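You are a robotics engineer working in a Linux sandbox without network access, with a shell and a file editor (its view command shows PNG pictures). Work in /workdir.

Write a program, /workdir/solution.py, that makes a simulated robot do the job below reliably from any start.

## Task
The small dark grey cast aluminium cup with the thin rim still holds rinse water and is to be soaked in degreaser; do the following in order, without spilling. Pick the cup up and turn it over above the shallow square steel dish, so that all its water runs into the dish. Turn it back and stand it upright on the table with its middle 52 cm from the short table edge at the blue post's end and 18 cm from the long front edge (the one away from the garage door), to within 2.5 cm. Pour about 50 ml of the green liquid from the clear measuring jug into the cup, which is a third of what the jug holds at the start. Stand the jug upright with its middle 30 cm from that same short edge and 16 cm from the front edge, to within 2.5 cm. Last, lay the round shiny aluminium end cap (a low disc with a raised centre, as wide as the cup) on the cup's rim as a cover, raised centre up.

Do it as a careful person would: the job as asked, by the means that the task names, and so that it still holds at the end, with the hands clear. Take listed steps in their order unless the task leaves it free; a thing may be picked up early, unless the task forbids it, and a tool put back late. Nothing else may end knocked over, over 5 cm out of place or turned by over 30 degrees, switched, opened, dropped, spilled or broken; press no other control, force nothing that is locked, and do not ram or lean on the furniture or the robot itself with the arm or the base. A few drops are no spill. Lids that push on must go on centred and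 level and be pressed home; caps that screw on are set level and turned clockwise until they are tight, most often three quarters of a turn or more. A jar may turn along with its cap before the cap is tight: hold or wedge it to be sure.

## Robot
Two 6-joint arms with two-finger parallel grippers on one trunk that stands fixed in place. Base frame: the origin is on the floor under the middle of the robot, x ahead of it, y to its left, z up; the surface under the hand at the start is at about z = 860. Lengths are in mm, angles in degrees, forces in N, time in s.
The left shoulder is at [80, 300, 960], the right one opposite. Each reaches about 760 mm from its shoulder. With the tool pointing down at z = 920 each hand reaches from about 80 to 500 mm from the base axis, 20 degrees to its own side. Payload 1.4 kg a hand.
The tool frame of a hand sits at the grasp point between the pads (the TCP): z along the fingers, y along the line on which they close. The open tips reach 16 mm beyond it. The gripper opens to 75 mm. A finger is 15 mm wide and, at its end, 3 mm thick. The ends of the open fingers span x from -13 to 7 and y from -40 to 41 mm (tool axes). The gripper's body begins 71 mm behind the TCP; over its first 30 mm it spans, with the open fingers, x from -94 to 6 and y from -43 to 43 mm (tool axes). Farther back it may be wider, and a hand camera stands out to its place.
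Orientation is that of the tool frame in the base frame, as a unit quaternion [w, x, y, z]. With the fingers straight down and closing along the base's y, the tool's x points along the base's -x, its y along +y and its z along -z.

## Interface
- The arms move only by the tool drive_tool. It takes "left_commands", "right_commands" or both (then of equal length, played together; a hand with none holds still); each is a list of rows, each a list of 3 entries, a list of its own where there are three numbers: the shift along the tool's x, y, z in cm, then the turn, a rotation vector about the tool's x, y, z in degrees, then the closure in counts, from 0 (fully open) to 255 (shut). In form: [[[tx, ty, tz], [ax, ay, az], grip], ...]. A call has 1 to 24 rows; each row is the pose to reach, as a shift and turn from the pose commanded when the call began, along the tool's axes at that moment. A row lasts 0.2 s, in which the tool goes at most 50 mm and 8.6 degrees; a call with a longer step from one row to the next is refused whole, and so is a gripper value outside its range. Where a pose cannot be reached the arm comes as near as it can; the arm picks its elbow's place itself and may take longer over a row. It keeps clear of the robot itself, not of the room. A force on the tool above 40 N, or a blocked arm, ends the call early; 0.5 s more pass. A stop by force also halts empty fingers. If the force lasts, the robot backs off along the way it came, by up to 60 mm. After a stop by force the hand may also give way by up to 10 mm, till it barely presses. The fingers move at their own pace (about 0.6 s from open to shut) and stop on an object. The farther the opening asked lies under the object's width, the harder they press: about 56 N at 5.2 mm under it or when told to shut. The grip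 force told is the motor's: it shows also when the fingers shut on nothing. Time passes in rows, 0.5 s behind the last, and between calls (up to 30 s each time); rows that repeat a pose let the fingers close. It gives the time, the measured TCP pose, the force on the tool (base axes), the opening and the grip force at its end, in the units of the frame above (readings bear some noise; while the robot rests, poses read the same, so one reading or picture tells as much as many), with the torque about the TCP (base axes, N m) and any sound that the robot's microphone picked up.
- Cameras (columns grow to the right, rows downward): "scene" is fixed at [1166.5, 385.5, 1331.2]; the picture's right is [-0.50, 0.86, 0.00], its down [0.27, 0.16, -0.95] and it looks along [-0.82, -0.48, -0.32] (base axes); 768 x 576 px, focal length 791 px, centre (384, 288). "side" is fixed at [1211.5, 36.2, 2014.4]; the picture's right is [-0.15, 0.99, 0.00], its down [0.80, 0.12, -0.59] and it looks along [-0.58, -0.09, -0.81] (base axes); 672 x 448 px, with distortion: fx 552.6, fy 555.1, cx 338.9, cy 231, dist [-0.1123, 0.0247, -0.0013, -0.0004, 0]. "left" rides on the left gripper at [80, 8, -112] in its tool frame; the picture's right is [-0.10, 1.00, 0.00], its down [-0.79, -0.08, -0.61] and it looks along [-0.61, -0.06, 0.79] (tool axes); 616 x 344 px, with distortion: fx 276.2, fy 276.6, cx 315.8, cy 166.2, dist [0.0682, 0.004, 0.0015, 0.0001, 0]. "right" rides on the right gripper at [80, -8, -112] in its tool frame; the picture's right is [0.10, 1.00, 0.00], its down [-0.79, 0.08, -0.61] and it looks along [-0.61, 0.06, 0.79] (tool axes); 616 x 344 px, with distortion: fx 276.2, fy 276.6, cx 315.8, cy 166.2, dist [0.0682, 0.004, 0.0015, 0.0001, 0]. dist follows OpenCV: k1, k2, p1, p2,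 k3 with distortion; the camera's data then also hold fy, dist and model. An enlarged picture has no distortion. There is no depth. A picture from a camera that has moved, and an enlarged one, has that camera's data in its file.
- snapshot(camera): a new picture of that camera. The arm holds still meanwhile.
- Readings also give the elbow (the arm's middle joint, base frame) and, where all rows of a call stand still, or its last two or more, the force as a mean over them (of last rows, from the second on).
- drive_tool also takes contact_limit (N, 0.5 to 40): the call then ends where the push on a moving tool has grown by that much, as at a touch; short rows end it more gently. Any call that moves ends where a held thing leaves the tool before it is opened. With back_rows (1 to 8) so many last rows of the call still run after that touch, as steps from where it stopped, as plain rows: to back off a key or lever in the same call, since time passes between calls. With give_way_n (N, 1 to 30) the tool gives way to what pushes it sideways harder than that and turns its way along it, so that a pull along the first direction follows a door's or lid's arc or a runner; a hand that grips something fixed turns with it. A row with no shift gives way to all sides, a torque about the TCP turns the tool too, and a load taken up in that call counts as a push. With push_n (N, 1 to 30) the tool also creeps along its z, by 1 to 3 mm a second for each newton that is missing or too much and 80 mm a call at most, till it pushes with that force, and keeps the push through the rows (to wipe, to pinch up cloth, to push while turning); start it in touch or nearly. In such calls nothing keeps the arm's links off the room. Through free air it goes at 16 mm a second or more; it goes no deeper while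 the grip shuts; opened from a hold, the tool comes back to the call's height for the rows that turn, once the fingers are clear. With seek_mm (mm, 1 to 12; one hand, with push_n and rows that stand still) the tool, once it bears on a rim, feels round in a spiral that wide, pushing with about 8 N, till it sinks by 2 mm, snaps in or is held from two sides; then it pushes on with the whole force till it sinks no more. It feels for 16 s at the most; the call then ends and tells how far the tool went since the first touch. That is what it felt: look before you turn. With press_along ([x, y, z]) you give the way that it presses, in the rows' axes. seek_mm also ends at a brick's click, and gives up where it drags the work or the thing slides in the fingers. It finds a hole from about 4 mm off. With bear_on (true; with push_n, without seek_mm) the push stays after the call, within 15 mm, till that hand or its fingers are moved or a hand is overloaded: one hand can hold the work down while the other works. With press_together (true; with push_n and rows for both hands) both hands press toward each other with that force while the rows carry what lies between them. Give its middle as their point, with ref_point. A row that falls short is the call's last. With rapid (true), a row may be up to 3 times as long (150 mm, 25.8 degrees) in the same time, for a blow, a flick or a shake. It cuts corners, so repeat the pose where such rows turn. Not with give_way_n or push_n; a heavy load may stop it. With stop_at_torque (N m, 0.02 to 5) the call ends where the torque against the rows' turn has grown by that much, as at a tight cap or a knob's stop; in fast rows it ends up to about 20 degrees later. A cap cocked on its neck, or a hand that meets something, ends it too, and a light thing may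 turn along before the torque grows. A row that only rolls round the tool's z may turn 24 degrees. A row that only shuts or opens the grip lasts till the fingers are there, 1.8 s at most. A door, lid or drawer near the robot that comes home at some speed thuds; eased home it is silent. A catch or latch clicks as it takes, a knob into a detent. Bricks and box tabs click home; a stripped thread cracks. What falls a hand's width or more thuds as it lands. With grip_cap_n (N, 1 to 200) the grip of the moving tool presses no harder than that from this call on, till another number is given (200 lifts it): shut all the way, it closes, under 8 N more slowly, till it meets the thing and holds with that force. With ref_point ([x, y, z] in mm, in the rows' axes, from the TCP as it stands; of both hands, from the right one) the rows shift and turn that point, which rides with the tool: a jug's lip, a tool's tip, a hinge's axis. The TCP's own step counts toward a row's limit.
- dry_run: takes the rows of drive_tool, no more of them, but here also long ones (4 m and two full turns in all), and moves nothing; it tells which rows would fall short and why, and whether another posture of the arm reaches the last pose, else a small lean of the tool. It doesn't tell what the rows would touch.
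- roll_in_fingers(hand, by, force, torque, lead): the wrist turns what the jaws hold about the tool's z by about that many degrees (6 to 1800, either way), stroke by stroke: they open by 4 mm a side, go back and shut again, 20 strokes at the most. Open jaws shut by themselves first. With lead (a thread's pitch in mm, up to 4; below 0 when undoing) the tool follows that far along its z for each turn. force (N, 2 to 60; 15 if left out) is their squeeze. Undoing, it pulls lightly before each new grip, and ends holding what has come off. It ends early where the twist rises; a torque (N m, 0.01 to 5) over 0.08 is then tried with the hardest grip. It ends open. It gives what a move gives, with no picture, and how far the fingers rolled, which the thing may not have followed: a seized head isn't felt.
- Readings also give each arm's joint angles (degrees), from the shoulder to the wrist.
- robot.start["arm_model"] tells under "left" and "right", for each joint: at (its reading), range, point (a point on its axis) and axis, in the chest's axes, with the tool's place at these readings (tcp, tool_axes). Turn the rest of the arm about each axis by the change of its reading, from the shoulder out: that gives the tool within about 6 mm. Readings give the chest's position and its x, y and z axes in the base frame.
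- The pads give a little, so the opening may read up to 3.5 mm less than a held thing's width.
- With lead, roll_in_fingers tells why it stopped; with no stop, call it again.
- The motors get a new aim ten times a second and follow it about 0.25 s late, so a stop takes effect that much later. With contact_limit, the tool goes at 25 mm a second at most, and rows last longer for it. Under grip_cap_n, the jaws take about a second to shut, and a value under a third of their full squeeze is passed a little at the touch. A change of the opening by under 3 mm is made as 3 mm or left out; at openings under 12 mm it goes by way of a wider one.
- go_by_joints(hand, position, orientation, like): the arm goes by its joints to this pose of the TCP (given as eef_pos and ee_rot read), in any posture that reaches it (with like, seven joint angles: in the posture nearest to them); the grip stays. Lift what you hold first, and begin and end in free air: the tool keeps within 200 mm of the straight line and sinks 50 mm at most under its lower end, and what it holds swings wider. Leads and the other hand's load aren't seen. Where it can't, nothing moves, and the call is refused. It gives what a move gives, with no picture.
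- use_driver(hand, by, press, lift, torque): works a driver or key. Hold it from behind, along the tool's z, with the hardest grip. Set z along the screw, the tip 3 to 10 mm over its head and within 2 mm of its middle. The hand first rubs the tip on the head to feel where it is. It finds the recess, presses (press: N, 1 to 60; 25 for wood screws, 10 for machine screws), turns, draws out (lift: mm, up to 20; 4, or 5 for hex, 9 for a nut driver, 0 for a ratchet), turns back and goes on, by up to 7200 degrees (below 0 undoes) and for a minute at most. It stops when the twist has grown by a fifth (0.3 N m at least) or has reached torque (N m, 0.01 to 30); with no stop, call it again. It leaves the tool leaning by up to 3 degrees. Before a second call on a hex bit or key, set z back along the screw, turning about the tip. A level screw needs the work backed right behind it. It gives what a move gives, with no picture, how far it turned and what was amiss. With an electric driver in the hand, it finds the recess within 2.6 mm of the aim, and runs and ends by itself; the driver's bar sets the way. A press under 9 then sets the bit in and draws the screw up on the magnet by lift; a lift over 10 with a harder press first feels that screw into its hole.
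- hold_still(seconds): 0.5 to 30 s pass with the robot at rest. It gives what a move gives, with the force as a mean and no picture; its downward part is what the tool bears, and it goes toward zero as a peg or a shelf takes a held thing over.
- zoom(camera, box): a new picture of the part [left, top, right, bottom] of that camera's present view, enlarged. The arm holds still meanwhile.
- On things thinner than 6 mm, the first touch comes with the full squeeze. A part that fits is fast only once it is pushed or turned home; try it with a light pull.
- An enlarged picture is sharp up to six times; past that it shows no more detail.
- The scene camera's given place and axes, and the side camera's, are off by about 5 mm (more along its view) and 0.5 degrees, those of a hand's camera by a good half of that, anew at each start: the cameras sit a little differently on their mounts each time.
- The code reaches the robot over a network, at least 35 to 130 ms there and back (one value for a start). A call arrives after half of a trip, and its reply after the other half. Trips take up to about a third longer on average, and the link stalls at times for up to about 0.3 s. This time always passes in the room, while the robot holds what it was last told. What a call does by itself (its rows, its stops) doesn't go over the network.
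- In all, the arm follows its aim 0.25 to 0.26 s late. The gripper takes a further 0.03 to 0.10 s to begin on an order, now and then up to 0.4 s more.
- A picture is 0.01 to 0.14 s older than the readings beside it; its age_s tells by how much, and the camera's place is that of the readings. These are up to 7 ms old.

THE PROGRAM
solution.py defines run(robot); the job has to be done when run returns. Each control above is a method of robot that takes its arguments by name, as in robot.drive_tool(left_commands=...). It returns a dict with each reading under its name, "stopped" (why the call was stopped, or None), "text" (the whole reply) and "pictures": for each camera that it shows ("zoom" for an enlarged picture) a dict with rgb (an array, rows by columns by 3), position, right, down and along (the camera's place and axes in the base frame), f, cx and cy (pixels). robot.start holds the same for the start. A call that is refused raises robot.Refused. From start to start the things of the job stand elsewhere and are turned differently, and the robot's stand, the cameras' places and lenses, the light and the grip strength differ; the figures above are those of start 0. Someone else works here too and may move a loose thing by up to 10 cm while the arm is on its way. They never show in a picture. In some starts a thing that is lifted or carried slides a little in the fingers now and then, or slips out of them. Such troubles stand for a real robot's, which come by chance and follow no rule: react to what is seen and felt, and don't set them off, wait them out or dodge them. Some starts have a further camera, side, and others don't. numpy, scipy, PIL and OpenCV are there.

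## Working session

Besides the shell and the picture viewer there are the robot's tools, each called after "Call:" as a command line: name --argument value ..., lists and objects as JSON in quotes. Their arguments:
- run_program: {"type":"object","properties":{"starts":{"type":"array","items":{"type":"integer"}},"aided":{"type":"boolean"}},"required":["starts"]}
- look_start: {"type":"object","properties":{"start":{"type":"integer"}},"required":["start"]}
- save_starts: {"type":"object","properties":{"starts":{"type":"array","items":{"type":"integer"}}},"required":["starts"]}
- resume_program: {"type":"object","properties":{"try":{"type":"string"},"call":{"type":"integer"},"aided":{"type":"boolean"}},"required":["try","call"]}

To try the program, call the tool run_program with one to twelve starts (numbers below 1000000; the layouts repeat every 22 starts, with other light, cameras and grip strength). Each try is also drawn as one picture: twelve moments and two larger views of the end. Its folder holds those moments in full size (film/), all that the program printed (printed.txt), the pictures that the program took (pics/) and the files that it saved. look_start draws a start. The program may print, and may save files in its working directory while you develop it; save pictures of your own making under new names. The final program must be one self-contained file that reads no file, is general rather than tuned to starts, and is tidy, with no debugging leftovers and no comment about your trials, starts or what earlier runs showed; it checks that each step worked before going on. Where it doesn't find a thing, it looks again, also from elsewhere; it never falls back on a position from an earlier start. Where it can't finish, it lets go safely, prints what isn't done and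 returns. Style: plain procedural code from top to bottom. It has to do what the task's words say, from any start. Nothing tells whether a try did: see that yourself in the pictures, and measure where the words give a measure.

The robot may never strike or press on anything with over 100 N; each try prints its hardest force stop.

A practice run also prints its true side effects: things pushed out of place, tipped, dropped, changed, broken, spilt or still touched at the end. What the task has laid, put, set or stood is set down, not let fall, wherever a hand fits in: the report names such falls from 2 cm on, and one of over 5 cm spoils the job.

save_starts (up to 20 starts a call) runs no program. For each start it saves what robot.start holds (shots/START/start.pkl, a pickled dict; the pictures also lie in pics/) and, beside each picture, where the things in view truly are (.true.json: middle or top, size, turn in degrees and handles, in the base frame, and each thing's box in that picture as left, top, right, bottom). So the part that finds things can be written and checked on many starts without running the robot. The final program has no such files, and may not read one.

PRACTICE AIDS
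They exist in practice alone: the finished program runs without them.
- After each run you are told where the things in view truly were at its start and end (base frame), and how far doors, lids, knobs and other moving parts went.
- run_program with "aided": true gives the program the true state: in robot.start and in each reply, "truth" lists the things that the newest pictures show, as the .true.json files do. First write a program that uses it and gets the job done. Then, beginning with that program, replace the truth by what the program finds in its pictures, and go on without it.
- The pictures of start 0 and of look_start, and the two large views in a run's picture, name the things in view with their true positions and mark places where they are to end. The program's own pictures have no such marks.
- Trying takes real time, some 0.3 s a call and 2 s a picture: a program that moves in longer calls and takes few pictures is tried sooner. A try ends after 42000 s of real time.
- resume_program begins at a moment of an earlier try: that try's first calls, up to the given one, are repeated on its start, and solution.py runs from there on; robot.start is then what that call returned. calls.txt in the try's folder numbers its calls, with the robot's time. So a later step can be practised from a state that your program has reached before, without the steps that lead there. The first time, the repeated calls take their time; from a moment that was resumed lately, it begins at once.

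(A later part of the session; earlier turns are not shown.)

```bash
cd /workdir/dev && cat src/60_pour.py src/70_job.py
```

```text
# ---------------------------------------------------------------- pouring
# A way of tipping is a dict: the rim point, the direction, and the rim point's place at each tilt.

def tipped(lip, place, direction, tilt):
    """The pose of a vessel tipped towards a direction, with a point of its rim held at a place."""
    axes = turn(level(direction + 90) * np.asarray(tilt)[..., None]) @ about(Z, direction - azimuth_of(lip))
    return place - apply(axes, lip), axes


def lowest_way(hand, lip, direction, tilts, spots, heights):
    """The way on which the lip stays lowest over the spots, for as many tilts as the arm has room."""
    name = arms[hand]["load"][0]
    vessel = tipped(lip, spots[:, None] + heights[:, None] * Z, direction, tilts[:, None] + 0 * heights)
    tool, points = holding(hand, vessel), hull_points(name, vessel)
    spare = joints_for(hand, tool)[1]
    margin = np.interp(tilts, [30, 55], TIPPING_ROOM[name])[:, None]
    floor = TABLE + np.interp(tilts, [45, 60], [20, 13])[:, None]
    free = ((spare > 4) & (hand_gap(hand, tool, opening(hand)) > margin + 2)
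            & (gap_to_things(points, 0) > margin) & (points[..., 2].min(-1) > floor))
    count = int(np.cumprod(free.any(1)).sum())
    lowest = free.argmax(1)[:count]
    return {"lip": lip, "direction": direction, "tilts": tilts[:count],
            "places": spots[:count] + heights[lowest, None] * Z, "spare": spare[np.arange(count), lowest]}


def plan_emptying(hand):
    """The way on which the cup turns farthest, low over the dish."""
    def merit(way):
        return 4 * len(way["tilts"]) - 0.4 * way["places"][8:21, 2].mean()

    tilts = np.arange(0.0, 141, 5)
    ways = [lowest_way(hand, 30 * level(side) + HEIGHT["cup"] * Z, bearing(hand, foot_of("dish")) + swing,
                       tilts, foot_of("dish") + 0 * tilts[:, None], np.arange(28.0, 150, 3))
            for side in (-30.0, -40, -50, -60) for swing in (-65, -75, -85, -95, -105)]
    ways = [way for way in ways if 110 in way["tilts"]]
    if not ways:
        raise Trouble("the cup cannot be turned over above the dish")
    return max(ways, key=merit)


def plan_pouring(hand, directions):
    """The way on which the jug starts beside the cup and its spout comes low over it."""
    def merit(way):
        heights = way["places"][:, 2]
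        return min(way["spare"].min(), 20) - heights[-4:].mean() - 0.3 * heights.mean() - 0.15 * way["direction"]

    tilts = np.arange(0.0, 86, 5)
    short = np.interp(tilts, [0, 45], [42, 12])[:, None]
    ways = [lowest_way(hand, SPOUT, direction, tilts, foot_of("cup") - short * level(direction),
                       np.arange(62.0, 240, 2)) for direction in directions]
    ways = [way for way in ways if 80 in way["tilts"]]
    if not ways:
        raise Trouble("the jug cannot be brought over the cup")
    return max(ways, key=merit)


def tipping(hand, way, tilts):
    """The tool's poses at some tilts on a way of tipping."""
    places = np.stack([np.interp(tilts, way["tilts"], values) for values in way["places"].T], -1)
    return holding(hand, tipped(way["lip"], places, way["direction"], tilts))


def tip(hand, way, tilt, pace):
    """Tip the held vessel along its way, in stages, making up for the joints' lag after each."""
    arms[hand]["way"] = way
    now = tilt_of(compose(aimed_pose(hand), arms[hand]["load"][1])[1])
    stages = np.linspace(now, tilt, 2 + int(abs(tilt - now) / 12))
    fade = np.linspace(1, 0, 7)[:, None]
    for first, last in zip(stages, stages[1:]):
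        if not in_fingers(hand):
            raise Trouble(f"the {arms[hand]['load'][0]} has left the fingers")
        take_up_slack(hand, 0.6)
        start, (positions, axes) = aimed_pose(hand), tipping(hand, way, np.linspace(first, last, 7))
        swing = turn_vector(start[1] @ axes[0].T)
        follow(hand, (positions + fade * (start[0] - positions[0]), turn(fade * swing) @ axes), pace)


def tip_briskly(hand, way, tilts):
    """Tip the held vessel in one go, a tilt a row: a steady stream neither clings nor spatters."""
    take_up_slack(hand, 0.6)
    play(hand, joints_for(hand, tipping(hand, way, tilts))[0] + arms[hand]["slack"])


def right_again(hand):
    """Turn a tipped vessel upright."""
    tip(hand, arms[hand]["way"], 0, 0.4)
    arms[hand]["way"] = None
    settle(hand)


def liquid_level(shot, foot):
    """The height above the cup's foot at which the green ends on its far wall, or None."""
    heights = np.arange(9.0, 52, 0.5)
    sides = level(azimuth_of(foot - eye_pose(shot)[0]) + np.arange(-40.0, 41))
    image = np.log(cv2.GaussianBlur(shot["rgb"].astype(np.float32), (0, 0), 1) + 8)
    wall = sample(image, project(shot, foot + CUP_BORE * sides + heights[:, None, None] * Z))
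    steps = np.convolve(np.median(wall @ [-1, 0.5, 0.5], axis=1), np.repeat([-1, 0, 1], [5, 1, 5]) / 5, "valid")
    peaks = (steps == maximum_filter(steps, 9)) & (steps > max(0.025, 0.5 * steps.max()))
    return heights[5:-5][peaks][-1] if peaks.any() else None


def measure_liquid(hand):
    """The ml of green liquid in the cup, or None if they cannot be seen."""
    close = enlarge(look(hand), hull_points("cup", pose_of("cup")), 10)
    pose, quality, _ = fit(close, cup_outline, pose_of("cup"), [2, 2, 2, 0, 0, 0])
    height = liquid_level(close, pose[0]) if quality > GOOD_FIT["cup"] else None
    return None if height is None else np.pi * CUP_BORE ** 2 * (height - CUP_FLOOR) / 1000


# ---------------------------------------------------------------- the job

def goal_of(name):
    from_front, from_side = GOALS[name]
    return foot_of("corner") + [from_front, GOAL_TRIM[name] - from_side, 0]


def at_goal(name):
    return length(foot_of(name) - goal_of(name)) < 15


def review(next_up=None):
    """Check where all things stand, as someone may have moved them."""
    for name in sorted(WATCHER, key=lambda name: name == next_up):
        confirm(WATCHER[name], name)
        if WATCHER[name] == "left":
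            park("left")


def empty_cup():
    pick_up("right", "cup", goal_of("cup"))
    travel("right", tipping("right", plan_emptying("right"), 0.0), CARRY_PACE)
    watch("left", foot_of("dish"))
    if not sight("left", "dish"):
        raise Trouble("the dish is not where it was")
    if not check_seat("right"):
        raise Trouble("the cup does not sit well in the fingers")
    way = plan_emptying("right")
    tip("right", way, 30, 0.3)
    settle("right")
    tilts = np.linspace(30, way["tilts"][-1], 25)
    tip_briskly("right", way, tilts[1:])
    link["robot"].hold_still(seconds=2)
    check_seat("right")
    if tilt_of(held_pose("right")[1]) < 100:
        raise Trouble("the cup has not turned over")
    tip_briskly("right", way, tilts[-2::-1])
    right_again("right")
    park("left")


def stand(name):
    """Stand a thing at its goal, unless it is there already."""
    hand = CARRIER[name]
    if arms[hand]["load"] is None:
        if at_goal(name):
            return
        park(OTHER[hand])
        pick_up(hand, name, goal_of(name))
    set_down(hand, free_spot(name, goal_of(name), 9))
    park(OTHER[hand])
    confirm(hand, name)
    park(hand)
    if not at_goal(name):
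        raise Trouble(f"the {name} does not stand at its goal")


def pour_once(way):
    """Tip the jug over the cup for what is still missing, and measure what the cup then holds."""
    if not sight("right", "cup"):
        raise Trouble("the cup is not where it was")
    for tilt in (0, 35, 50, BRINK - 3, BRINK - 3):
        tip("left", way, tilt, 0.3 if tilt < 40 else 0.15)
        settle("left")
        if not check_seat("left"):
            raise Trouble("the jug does not sit well in the fingers")
        way = plan_pouring("left", [way["direction"]])
    tip("left", way, BRINK, 0.1)
    before, onset = progress.get("poured", 0), progress.get("onset", ONSET)
    tilt = min(onset + (before + (DOSE_ML - 2 - before) / SHARE) / ML_PER_DEGREE, way["tilts"][-1])
    progress["poured"] = DOSE_ML - 2
    tip_briskly("left", way, np.r_[BRINK + (tilt - BRINK) * eased(8), [tilt] * 6,
                                   tilt + (BRINK - 5 - tilt) * eased(8)])
    right_again("left")
    after = measure_liquid("right")
    if after is None:
        watch("right", foot_of("cup") + 30 * Z, elevation=55, distance=280, floor=100)
        after = measure_liquid("right")
    if after is not None:
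        onset_seen = tilt - (before + (after - before) / SHARE) / ML_PER_DEGREE
        progress.update(poured=after, onset=min(onset_seen, onset + 4))


def dose():
    if progress.get("poured", 0) > ENOUGH_ML:
        return
    review("jug")
    stand("cup")
    park("right")
    pick_up("left", "jug", goal_of("jug"))
    park("right")
    way = plan_pouring("left", bearing("left", foot_of("cup")) + np.arange(40.0, 121, 10))
    travel("left", tipping("left", way, 0.0), CARRY_PACE)
    settle("left")
    for _ in range(3):
        swept = room_taken("left", tipping("left", way, np.linspace(0, 80, 8)))
        at_brink = compose(tipping("left", way, BRINK), arms["left"]["load"][1])
        both = np.vstack([hull_points("jug", at_brink)[::2], hull_points("cup", pose_of("cup"))])
        watch("right", foot_of("cup") + HEIGHT["cup"] * Z, way["direction"] + 70, 48, 300, 100, swept, both)
        pour_once(way)
        if progress["poured"] > ENOUGH_ML:
            return
    raise Trouble("too little liquid has run into the cup")


def watch_rim():
    """Bring the left camera to where it sees the cup's rim across the right camera's view."""
    rim = foot_of("cup") + HEIGHT["cup"] * Z
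    watch("left", rim, bearing("right", rim) - 80, 35, 300, 120)


def cap_offset(cap):
    """How far a cap near that pose is off the cup's middle, or None if that cannot be seen.

    Each hand camera tells the part that lies across its view.
    """
    ways, amounts = [], []
    for hand in HANDS:
        close = enlarge(look(hand), np.vstack([hull_points("cup", pose_of("cup")), hull_points("cap", cap)]), 18)
        wall, wall_quality, _ = fit(close, wall_outline, pose_of("cup"), [5, 5, 3, 0, 0, 0])
        lid, lid_quality, _ = fit(close, cap_outline, shifted(cap, wall[0] - foot_of("cup")), [4, 4, 3, 1, 2, 0], 2000)
        if wall_quality < GOOD_FIT["cup"] or lid_quality < GOOD_FIT["cap"]:
            return None
        ways.append(level(azimuth_of(wall[0] - eye_pose(close)[0]) + 90))
        amounts.append(ways[-1] @ (lid[0] - wall[0]))
    return np.linalg.pinv(ways) @ amounts


def covered():
    offset = cap_offset(pose_of("cap"))
    return offset is not None and length(offset) < 5


def cover_cup():
    if progress.get("cap raised"):
        watch("right", foot_of("cap"))
        watch_rim()
        if covered():
            return
    review("cap")
    stand("cup")
    stand("jug")
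    pick_up("right", "cap", foot_of("cup") + HEIGHT["cup"] * Z)
    upright = plan_landing("right", foot_of("cup") + HEIGHT["cup"] * Z, ("cup",))
    travel("right", resting("right", foot_of("cup") + (HEIGHT["cup"] + 22) * Z, upright), CARRY_PACE)
    if not (check_seat("right") and sight("right", "cup")):
        raise Trouble("the cap is not seen above the cup")
    rim = foot_of("cup") + HEIGHT["cup"] * Z
    watch_rim()
    for _ in range(4):
        go_straight("right", resting("right", rim + 2 * Z, upright), 0.1)
        settle("right")
        offset = cap_offset(held_pose("right"))
        if offset is None or length(offset) < 1.5:
            break
        rim[:2] = (held_pose("right")[0] - offset)[:2]
    let_go("right")
    if not covered():
        raise Trouble("the cap does not lie on the middle of the cup's rim")


def free_hand(hand):
    """Bring a hand up from the table, with what it still holds upright."""
    arm = arms[hand]
    if arm["load"] and not in_fingers(hand):
        let_go(hand)
    elif arm["way"]:
        right_again(hand)
    elif not arm["load"] and aimed_pose(hand)[0][2] < TABLE + 100:
        with suppress(Trouble):
            back_off(hand)
    if not arm["load"]:
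        rise(hand)


def recover():
    """Get back to empty hands and known places."""
    for hand in HANDS:
        free_hand(hand)
    for hand in HANDS:
        if arms[hand]["load"]:
            held = arms[hand]["load"][0]
            for name in set(WATCHER) - {held}:
                with suppress(Trouble):
                    confirm(OTHER[hand], name)
            park(OTHER[hand])
            set_down(hand, free_spot(held, foot_of(held) * [1, 1, 0] + TABLE * Z, 90))
    park_both()
    if len(headings) == len(WATCHER):
        review()


def attempt(step):
    """Try a step a few times, and tell whether it has worked."""
    for count in range(4):
        try:
            if count:
                recover()
            step()
            return True
        except (Trouble, link["robot"].Refused) as trouble:
            print(f"Trouble: {trouble}.")
    return False


def give_up():
    """Lower what is held onto the table, let go and bring the hands clear."""
    for hand in HANDS:
        with suppress(Trouble, link["robot"].Refused):
            free_hand(hand)
        with suppress(Trouble, link["robot"].Refused):
            if arms[hand]["load"]:
                name, (foot, axes) = arms[hand]["load"][0], held_pose(hand)
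                spot = free_spot(name, foot * [1, 1, 0] + TABLE * Z, 120)
                travel(hand, holding(hand, (spot + 20 * Z, axes)), CARRY_PACE)
                go_straight(hand, holding(hand, (spot - 3 * Z, axes)), 0.1)
                let_go(hand)
            park(hand)


def run(robot):
    set_up(robot)
    steps = [("finding the things", survey),
             ("emptying the cup", empty_cup),
             ("standing the cup at its place", lambda: stand("cup")),
             ("pouring the degreaser", dose),
             ("standing the jug at its place", lambda: stand("jug")),
             ("covering the cup", cover_cup),
             ("bringing the hands clear", park_both)]
    for number, (_, step) in enumerate(steps):
        if not attempt(step):
            give_up()
            print("Not done:", ", ".join(words for words, _ in steps[number:]) + ".")
            return
    print(f"Done. The cup holds about {progress['poured']:.0f} ml.")
```

```bash
cd /workdir && ls runs | tail -20; sed -n 1,200p runs/030_start9/dev.txt | cut -c1-220 | head -120
```

```text
028_start2
028_start5
029_start10
029_start12
029_start15
029_start16
029_start3
029_start9
030_start24
030_start26
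030_start27
030_start30
030_start33
030_start35
030_start38
030_start39
030_start40
030_start41
030_start42
030_start9
[10 13.6]  fit 0 finger at [383.3, 295.2, 1107.5] moved [-1.1, -3.0, 0.8] [0.0, 0.0, 0.0] q 0.79 seen 1.00
[18 22.9]  fit 4 finger at [350.7, -144.5, 1098.7] moved [-0.7, -0.8, 0.2] [0.0, 0.0, 0.0] q 0.81 seen 1.00
[18 22.9] SEARCH jug
[21 28.4]  fit 9 jug at [601.1, 160.5, 860.7] moved [-3.0, -1.9, 0.7] [0.0, 0.0, 0.0] q 0.42 seen 0.95
[21 28.4]  fit 9 jug at [601.1, 160.7, 860.7] moved [-0.0, 0.2, 0.0] [-0.0, -0.0, -0.2] q 0.42 seen 0.95
[22 32.5] SEARCH dish
[25 40.9]  fit 11 dish at [574.7, -398.3, 851.9] moved [5.9, -7.3, -8.1] [0.0, 0.0, -2.8] q 0.72 seen 1.00
[25 40.9] SEARCH cup
[28 50.1]  fit 13 cup at [544.9, -29.7, 871.5] moved [-11.5, 0.5, 11.5] [0.0, 0.0, 0.0] q 0.74 seen 1.00
[28 50.1] SEARCH cap
[31 57.3]  fit 15 cap at [639.6, -148.9, 864.9] moved [-3.9, 0.4, 4.9] [0.0, 0.0, 0.0] q 0.66 seen 1.00
[31 57.3] DONE survey
[31 57.3] corner [6.7, -6.7] jug [ 9.8 -5.6] dish [ 3.1 -1.3] cup [1.8 4.7] cap [2.7 2.3]
[31 57.3] PICK cup
[36 62.4]  fit 17 cup at [547.6, -27.8, 865.8] moved [-3.2, -1.5, 5.8] [0.0, 0.0, 0.0] q 0.69 seen 1.00
[40 65.7]  fit 19 cup at [549.0, -27.8, 860.3] moved [-1.9, -0.7, 0.3] [0.0, 0.0, 0.0] q 0.66 seen 1.00
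[47 72.3]  fit 21 cup at [549.2, -28.7, 859.1] moved [-1.2, -1.6, -0.9] [0.0, 0.0, 0.0] q 0.78 seen 0.82
[49 74.1]  fit 22 cup at [554.0, -27.1, 861.5] moved [4.2, 1.7, 9.7] [0.4, -0.4, 0.0] q 0.77 seen 0.51
[50 74.1]  fit 23 cup at [548.5, -30.3, 859.9] moved [-1.3, -1.4, 0.1] [-0.5, 0.9, -0.0] q 0.77 seen 0.54
[50 74.1]  fit 23 cup at [553.6, -27.4, 861.5] moved [-0.5, -0.3, -0.0] [0.1, -0.3, -0.0] q 0.74 seen 0.52
[54 79.3]  fit 24 cup at [547.5, -31.8, 876.3] moved [-0.3, -0.8, 7.8] [-0.6, -0.4, 0.0] q 0.78 seen 0.53
[55 79.3]  fit 25 cup at [547.9, -31.5, 876.3] moved [0.1, -0.6, -0.2] [-0.5, -0.4, 0.0] q 0.78 seen 0.53
[55 79.3]  fit 25 cup at [547.9, -31.6, 876.3] moved [0.4, 0.2, 0.0] [-0.0, -0.0, 0.0] q 0.79 seen 0.53
[55 79.3] picked right err [-0.0, -0.4, 1.3] F [3.7, 2.3, -2.4] open 61.20 cup at [547.9, -31.5, 876.3] tilt 1.50 true 0 cerr [-0.7, 1.1, 1.8]
[57 93.6] carried right err [3.8, 4.5, 7.6] F [-0.4, 0.3, 1.5] open 61.20 cup at [574.4, -360.9, 891.6] tilt 1.66 true 3 cerr [-1.2, 1.6, -2.9]
[59 102.2] TROUBLE in travel the left arm stopped: left hand out of reach, approached as far as the arm can
[59 102.2] TROUBLE in empty_cup the left arm stopped: left hand out of reach, approached as far as the arm can
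[59 102.2] RECOVER
[62 109.7]  fit 27 jug at [603.2, 162.8, 860.4] moved [1.1, 2.3, 0.4] [-0.0, -0.0, 0.5] q 0.44 seen 0.95
[63 117.2] TROUBLE in travel the left arm stopped: left hand out of reach, approached as far as the arm can
[67 128.0]  fit 29 cap at [649.5, -152.3, 858.8] moved [8.7, -4.1, -1.2] [0.0, 0.0, 0.0] q 0.59 seen 1.00
[70 142.7] carried right err [-0.1, 1.1, 6.2] F [-0.7, -0.7, -0.2] open 61.20 cup at [551.1, -28.0, 884.2] tilt 0.51 true 4 cerr [-0.0, 1.8, -0.3]
[71 142.7]  fit 30 cup at [552.8, -27.7, 884.9] moved [1.4, 0.6, 8.7] [0.1, -3.0, -0.0] q 0.79 seen 0.52
[72 142.7]  fit 31 cup at [551.8, -27.6, 883.5] moved [0.5, 0.1, -0.9] [-0.8, 0.8, 0.0] q 0.80 seen 0.54
[72 142.7]  fit 31 cup at [552.3, -27.7, 884.9] moved [-0.5, 0.0, 0.0] [0.4, 0.5, 0.0] q 0.79 seen 0.52
[78 149.2]  fit 32 cup at [555.0, -25.6, 870.6] moved [4.8, 3.5, 10.2] [1.1, -3.3, 0.0] q 0.73 seen 0.52
[79 149.2]  fit 33 cup at [550.8, -29.1, 868.8] moved [1.1, 0.1, -0.5] [0.6, -0.8, -0.0] q 0.75 seen 0.52
[79 149.2]  fit 33 cup at [554.7, -26.2, 870.0] moved [-0.3, -0.6, -0.6] [-0.4, 0.8, -0.0] q 0.72 seen 0.55
[81 154.7] let go right err [0.8, -0.3, 3.6] F [-0.4, 0.1, 1.9] open 61.20 cup at [552.0, -29.3, 859.6] tilt 0.62 true 3 cerr [0.8, 1.4, -1.9]
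[89 170.4]  fit 35 jug at [599.1, 161.8, 859.2] moved [-0.3, -0.7, -0.8] [-0.0, 0.0, -0.7] q 0.43 seen 0.95
[93 178.4]  fit 37 dish at [559.2, -395.1, 868.6] moved [-7.3, 1.3, 8.6] [0.0, 0.0, -0.2] q 0.79 seen 1.00
[96 184.0]  fit 39 cup at [551.5, -32.3, 862.6] moved [-0.5, -3.0, 2.6] [0.0, 0.0, 0.0] q 0.73 seen 1.00
[99 188.7]  fit 41 cap at [641.0, -150.5, 860.8] moved [-2.5, -0.8, 0.8] [0.0, 0.0, 0.0] q 0.67 seen 1.00
[99 188.7] PICK cup
[104 193.8]  fit 43 cup at [553.4, -29.7, 860.4] moved [0.4, 1.9, 0.4] [0.0, 0.0, 0.0] q 0.70 seen 1.00
[108 197.2]  fit 45 cup at [552.4, -29.8, 859.1] moved [-0.8, 0.8, -0.9] [0.0, 0.0, 0.0] q 0.65 seen 1.00
[115 203.6]  fit 47 cup at [553.2, -30.5, 858.8] moved [0.2, 0.0, -1.2] [0.0, 0.0, 0.0] q 0.82 seen 0.86
[117 205.4]  fit 48 cup at [552.9, -32.2, 860.0] moved [0.3, -1.4, 8.2] [-0.1, -0.2, 0.0] q 0.83 seen 0.52
[118 205.4]  fit 49 cup at [552.8, -32.4, 859.7] moved [0.3, -1.7, -0.1] [-0.8, 0.5, 0.0] q 0.80 seen 0.52
[118 205.4]  fit 49 cup at [552.8, -32.4, 859.7] moved [-0.0, -0.3, -0.3] [-0.8, 0.8, -0.0] q 0.80 seen 0.52
[124 212.4]  fit 50 cup at [551.7, -32.6, 874.8] moved [0.4, 0.1, 7.9] [0.7, 0.2, -0.0] q 0.80 seen 0.52
[125 212.4]  fit 51 cup at [551.5, -33.2, 874.6] moved [0.3, -0.5, -0.3] [0.2, 1.0, -0.0] q 0.80 seen 0.55
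[125 212.4]  fit 51 cup at [551.5, -33.1, 874.6] moved [-0.2, -0.4, -0.2] [-0.4, 0.8, 0.0] q 0.79 seen 0.55
[125 212.4] picked right err [-0.6, -0.1, -0.0] F [-2.8, -1.5, -3.2] open 61.20 cup at [551.5, -33.2, 874.6] tilt 2.19 true 0 cerr [1.4, -0.7, 1.0]
[127 226.5] carried right err [5.5, 5.1, 7.9] F [2.4, 1.8, 1.5] open 61.20 cup at [574.3, -360.1, 891.9] tilt 2.07 true 3 cerr [-2.5, -1.6, -2.6]
[130 233.5]  fit 53 dish at [567.8, -399.6, 856.4] moved [3.1, -4.0, -3.6] [-0.0, -0.0, 0.3] q 0.71 seen 0.54
[131 233.5]  fit 54 cup at [574.0, -359.9, 892.3] moved [-0.6, -0.2, 8.4] [-2.2, -0.3, -0.1] q 0.65 seen 0.51
[132 233.5]  fit 55 cup at [574.6, -359.1, 892.2] moved [-0.4, 0.3, -0.1] [-0.9, -0.8, -0.0] q 0.71 seen 0.50
[132 233.5]  fit 55 cup at [574.5, -359.0, 892.3] moved [0.5, 0.9, 0.1] [-0.1, -0.4, 0.0] q 0.71 seen 0.50
[135 243.4] tip 30 right err [2.0, -1.2, 2.1] F [6.9, 1.1, -0.8] open 61.20 cup at [572.9, -344.0, 902.4] tilt 29.79 true 30 cerr [-0.8, 0.4, -0.7]
[136 244.4] brink right err [0.7, -0.1, 0.7] F [4.4, 0.0, -1.4] open 61.20 cup at [571.3, -342.7, 901.2] tilt 30.30 true 30 cerr [-0.2, 0.6, -1.1]
[137 249.9] brisk 130.00 right err [0.5, 1.6, -0.6] F [5.1, -6.0, -2.3] open 61.20 cup at [567.6, -370.7, 1004.8] tilt 127.92 true 123 cerr [-10.3, 0.7, 2.9]
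[140 249.9]  fit 57 cup at [572.8, -367.4, 996.7] moved [5.4, 4.0, 0.7] [-3.0, 0.5, -0.3] q 0.68 seen 0.52
[141 249.9]  fit 58 cup at [570.9, -369.0, 1001.0] moved [3.0, 2.3, -2.7] [-2.7, 1.7, -1.9] q 0.75 seen 0.54
[141 249.9]  fit 58 cup at [572.9, -367.0, 996.4] moved [0.1, 0.4, -0.3] [0.0, -0.0, 0.0] q 0.67 seen 0.54
[141 249.9] brink right err [0.5, 1.6, -0.6] F [5.1, -6.0, -2.3] open 61.20 cup at [570.9, -369.0, 1001.0] tilt 125.61 true 123 cerr [-7.8, 1.8, 0.0]
[142 259.1] brisk 125.83 right err [-2.8, 0.7, -3.6] F [5.5, -0.5, -0.4] open 61.20 cup at [566.6, -341.3, 897.2] tilt 31.27 true 30 cerr [2.1, 0.4, -2.3]
[146 264.9] tip 0 right err [0.5, 1.6, 3.3] F [0.7, -1.3, -0.5] open 60.90 cup at [568.7, -364.2, 887.3] tilt 0.63 true 1 cerr [0.6, -0.4, -2.2]
[148 271.3] DONE empty_cup
[148 271.3] corner [3.6, -5.0] jug [ 5.  -3.6] dish [-1.9  0. ] cup [-15.1 334.2] cap [ 2.7 -0.2]
[150 280.8] carried right err [0.9, -3.4, -1.3] F [0.6, -0.5, 0.7] open 60.90 cup at [574.7, -54.1, 876.7] tilt 1.05 true 2 cerr [2.6, 1.4, -0.8]
[151 280.8]  fit 60 cup at [573.4, -55.1, 876.8] moved [-1.0, -0.6, 8.5] [0.0, -0.9, 0.0] q 0.71 seen 0.52
[152 280.8]  fit 61 cup at [573.5, -55.1, 876.0] moved [3.0, 1.9, -1.0] [1.9, -2.2, 0.0] q 0.74 seen 0.54
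[152 280.8]  fit 61 cup at [573.2, -55.0, 876.8] moved [-0.2, 0.1, -0.0] [0.3, -0.1, 0.0] q 0.74 seen 0.52
[158 286.8]  fit 62 cup at [576.2, -46.2, 870.8] moved [4.4, 3.0, 11.3] [3.4, -4.7, -0.0] q 0.62 seen 0.50
[159 286.8]  fit 63 cup at [571.7, -50.0, 868.5] moved [2.9, 1.2, 0.1] [1.7, -3.9, 0.1] q 0.60 seen 0.52
[159 286.8]  fit 63 cup at [576.5, -46.2, 870.8] moved [0.3, 0.0, -0.0] [0.2, -0.4, -0.0] q 0.60 seen 0.50
[161 292.3] let go right err [-1.1, 0.6, 3.5] F [-1.6, -0.2, 1.5] open 60.90 cup at [572.7, -49.4, 859.5] tilt 0.21 true 1 cerr [1.6, -1.3, -1.0]
[168 303.0]  fit 65 cup at [569.9, -49.6, 863.4] moved [-2.9, -0.2, 3.4] [0.0, 0.0, 0.0] q 0.77 seen 1.00
[169 307.1] DONE stand cup
[169 307.1] corner [3.6, -5.0] jug [ 5.  -3.6] dish [-2.   0.1] cup [ 1.3 -0.8] cap [ 2.8 -0.2]
[172 311.0]  fit 67 dish at [567.2, -397.7, 861.7] moved [2.1, -1.7, 1.7] [-0.0, -0.0, -0.1] q 0.76 seen 1.00
[175 315.8]  fit 69 cup at [571.9, -48.8, 861.7] moved [-1.2, 0.1, 1.7] [0.0, 0.0, 0.0] q 0.76 seen 1.00
[178 319.4]  fit 71 cap at [639.8, -150.8, 862.2] moved [-3.1, -0.6, 2.2] [0.0, 0.0, 0.0] q 0.68 seen 1.00
[181 324.5]  fit 73 jug at [593.0, 165.1, 863.2] moved [-5.1, 2.8, 3.2] [0.0, 0.0, 0.5] q 0.45 seen 0.94
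[182 328.1] DONE stand cup
[182 328.1] corner [3.5, -5.2] jug [ 4.3 -3. ] dish [-1.  -0.6] cup [ 2.2 -0.8] cap [ 2.6 -0.2]
[183 331.5] PICK jug
[188 338.1]  fit 75 jug at [592.5, 164.3, 864.1] moved [-4.7, 1.4, 4.1] [0.0, -0.0, -0.7] q 0.57 seen 0.70
[192 341.7]  fit 77 jug at [594.3, 166.2, 861.6] moved [-1.0, 2.5, 1.6] [0.0, 0.0, 0.7] q 0.52 seen 0.66
[203 364.3]  fit 78 jug at [607.3, 169.6, 885.3] moved [13.2, 5.5, 7.5] [0.2, 0.7, 0.2] q 0.45 seen 0.50
[204 364.3]  fit 79 jug at [606.5, 167.3, 885.8] moved [12.4, 3.3, -0.1] [-0.4, 0.9, -6.5] q 0.44 seen 0.45
[204 364.3]  fit 79 jug at [606.8, 168.2, 885.2] moved [-0.5, -1.4, -0.2] [-0.5, 0.2, 0.5] q 0.57 seen 0.50
[204 364.3] picked left err [-0.1, 0.2, -0.0] F [5.4, -2.3, -3.2] open 9.60 jug at [606.8, 168.2, 885.2] tilt 1.36 true 1 cerr [3.6, 2.8, 1.7]
[208 386.1] carried left err [-2.3, 6.9, -5.0] F [-6.0, 5.4, -4.2] open 9.60 jug at [467.5, -86.5, 876.3] tilt 1.65 true 2 cerr [6.3, -1.0, 2.9]
[213 398.2]  fit 81 cup at [575.7, -50.3, 862.6] moved [3.2, -2.3, 2.6] [0.0, 0.0, 0.0] q 0.53 seen 1.00
[214 399.7] tip 0 left err [0.3, 0.3, 0.2] F [-2.3, 1.9, -1.6] open 9.60 jug at [471.7, -96.5, 881.9] tilt 0.27 true 1 cerr [5.5, -2.2, 3.4]
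[215 399.7]  fit 82 jug at [470.3, -92.1, 875.8] moved [-1.4, 4.5, 1.9] [-0.3, 1.0, 0.0] q 0.42 seen 0.79
[216 399.7]  fit 83 jug at [471.3, -94.0, 879.7] moved [-0.4, 2.6, -2.2] [0.2, 0.6, 1.2] q 0.47 seen 0.80
[216 399.7]  fit 83 jug at [471.1, -93.0, 877.0] moved [0.8, -0.9, 1.2] [0.1, -0.3, -0.1] q 0.46 seen 0.79
[219 410.5] tip 35 left err [0.9, -0.4, 4.4] F [-4.7, 3.5, -4.0] open 9.60 jug at [433.9, -117.6, 917.2] tilt 34.18 true 34 cerr [6.1, 1.3, -1.4]
[223 413.5]  fit 84 jug at [432.9, -118.0, 915.0] moved [2.0, -0.4, 10.8] [-0.9, -0.3, 0.1] q 0.33 seen 0.81
[224 413.5]  fit 85 jug at [432.9, -117.7, 915.1] moved [0.4, 1.8, 0.7] [0.1, 0.1, 0.2] q 0.39 seen 0.81
[224 413.5]  fit 85 jug at [433.0, -117.7, 915.2] moved [0.1, 0.3, 0.2] [0.3, -0.5, -0.6] q 0.39 seen 0.81
[226 423.0] tip 50 left err [0.7, 0.2, 2.6] F [-3.7, 1.7, -2.2] open 9.60 jug at [425.9, -121.0, 921.8] tilt 49.22 true 50 cerr [7.4, 1.0, -0.4]
[229 425.1]  fit 86 jug at [423.9, -121.3, 920.4] moved [-0.7, 0.3, 8.8] [-1.3, 0.0, -1.1] q 0.34 seen 0.82
[230 425.1]  fit 87 jug at [424.1, -121.7, 920.9] moved [0.0, 1.7, 1.6] [0.1, 0.7, -0.1] q 0.42 seen 0.83
[230 425.1]  fit 87 jug at [424.1, -121.7, 920.9] moved [0.2, -0.4, 0.5] [1.2, 0.6, 0.9] q 0.42 seen 0.83
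[231 431.1] tip 58.0 left err [0.7, -0.2, -2.6] F [-3.8, 1.2, -2.5] open 9.60 jug at [420.8, -122.7, 918.1] tilt 57.80 true 58 cerr [6.8, 1.6, -0.6]
[234 433.1]  fit 88 jug at [430.8, -109.7, 910.9] moved [10.4, 12.9, -1.7] [8.4, -6.3, -1.3] q 0.33 seen 0.84
[235 433.1]  fit 89 jug at [421.1, -122.5, 919.7] moved [0.9, 1.9, 0.6] [1.0, 0.4, 0.4] q 0.42 seen 0.84
[235 433.1]  fit 89 jug at [430.8, -110.3, 910.6] moved [0.0, -0.6, -0.2] [-0.3, -0.2, -0.1] q 0.34 seen 0.85
[236 437.2] tip 58.0 left err [0.9, -0.3, 3.2] F [-1.1, -1.3, -2.5] open 9.60 jug at [420.8, -123.9, 924.0] tilt 58.11 true 59 cerr [6.9, 0.7, -1.0]
[239 439.2]  fit 90 jug at [429.4, -110.1, 912.4] moved [9.8, 12.1, 0.7] [7.8, -5.4, -1.0] q 0.31 seen 0.84
[240 439.2]  fit 91 jug at [419.3, -122.2, 920.7] moved [0.7, 1.9, 1.5] [1.3, 0.8, 0.7] q 0.41 seen 0.83
[240 439.2]  fit 91 jug at [429.6, -110.0, 911.9] moved [0.2, 0.1, -0.5] [1.5, -0.1, 1.0] q 0.34 seen 0.85
[241 444.2] tip 61.0 left err [-0.6, 1.4, -2.7] F [-2.6, 0.5, -1.5] open 9.60 jug at [418.6, -121.0, 918.6] tilt 60.87 true 61 cerr [7.1, 1.2, -0.0]
[241 444.2] brink left err [-0.6, 1.4, -2.7] F [-2.6, 0.5, -1.5] open 9.60 jug at [418.6, -121.0, 918.6] tilt 60.87 true 61 cerr [7.1, 1.2, -0.0]
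[242 449.2] brisk 75.15 left err [4.8, 0.5, -6.0] F [3.0, -1.6, -4.0] open 9.60 jug at [423.7, -123.0, 914.8] tilt 56.79 true 57 cerr [5.0, -1.2, 1.1]
[248 459.5] tip 0 left err [-2.7, 0.7, 2.4] F [1.3, -0.2, -0.9] open 9.60 jug at [469.9, -97.1, 883.4] tilt 0.77 true 1 cerr [2.9, -1.8, 4.1]
```

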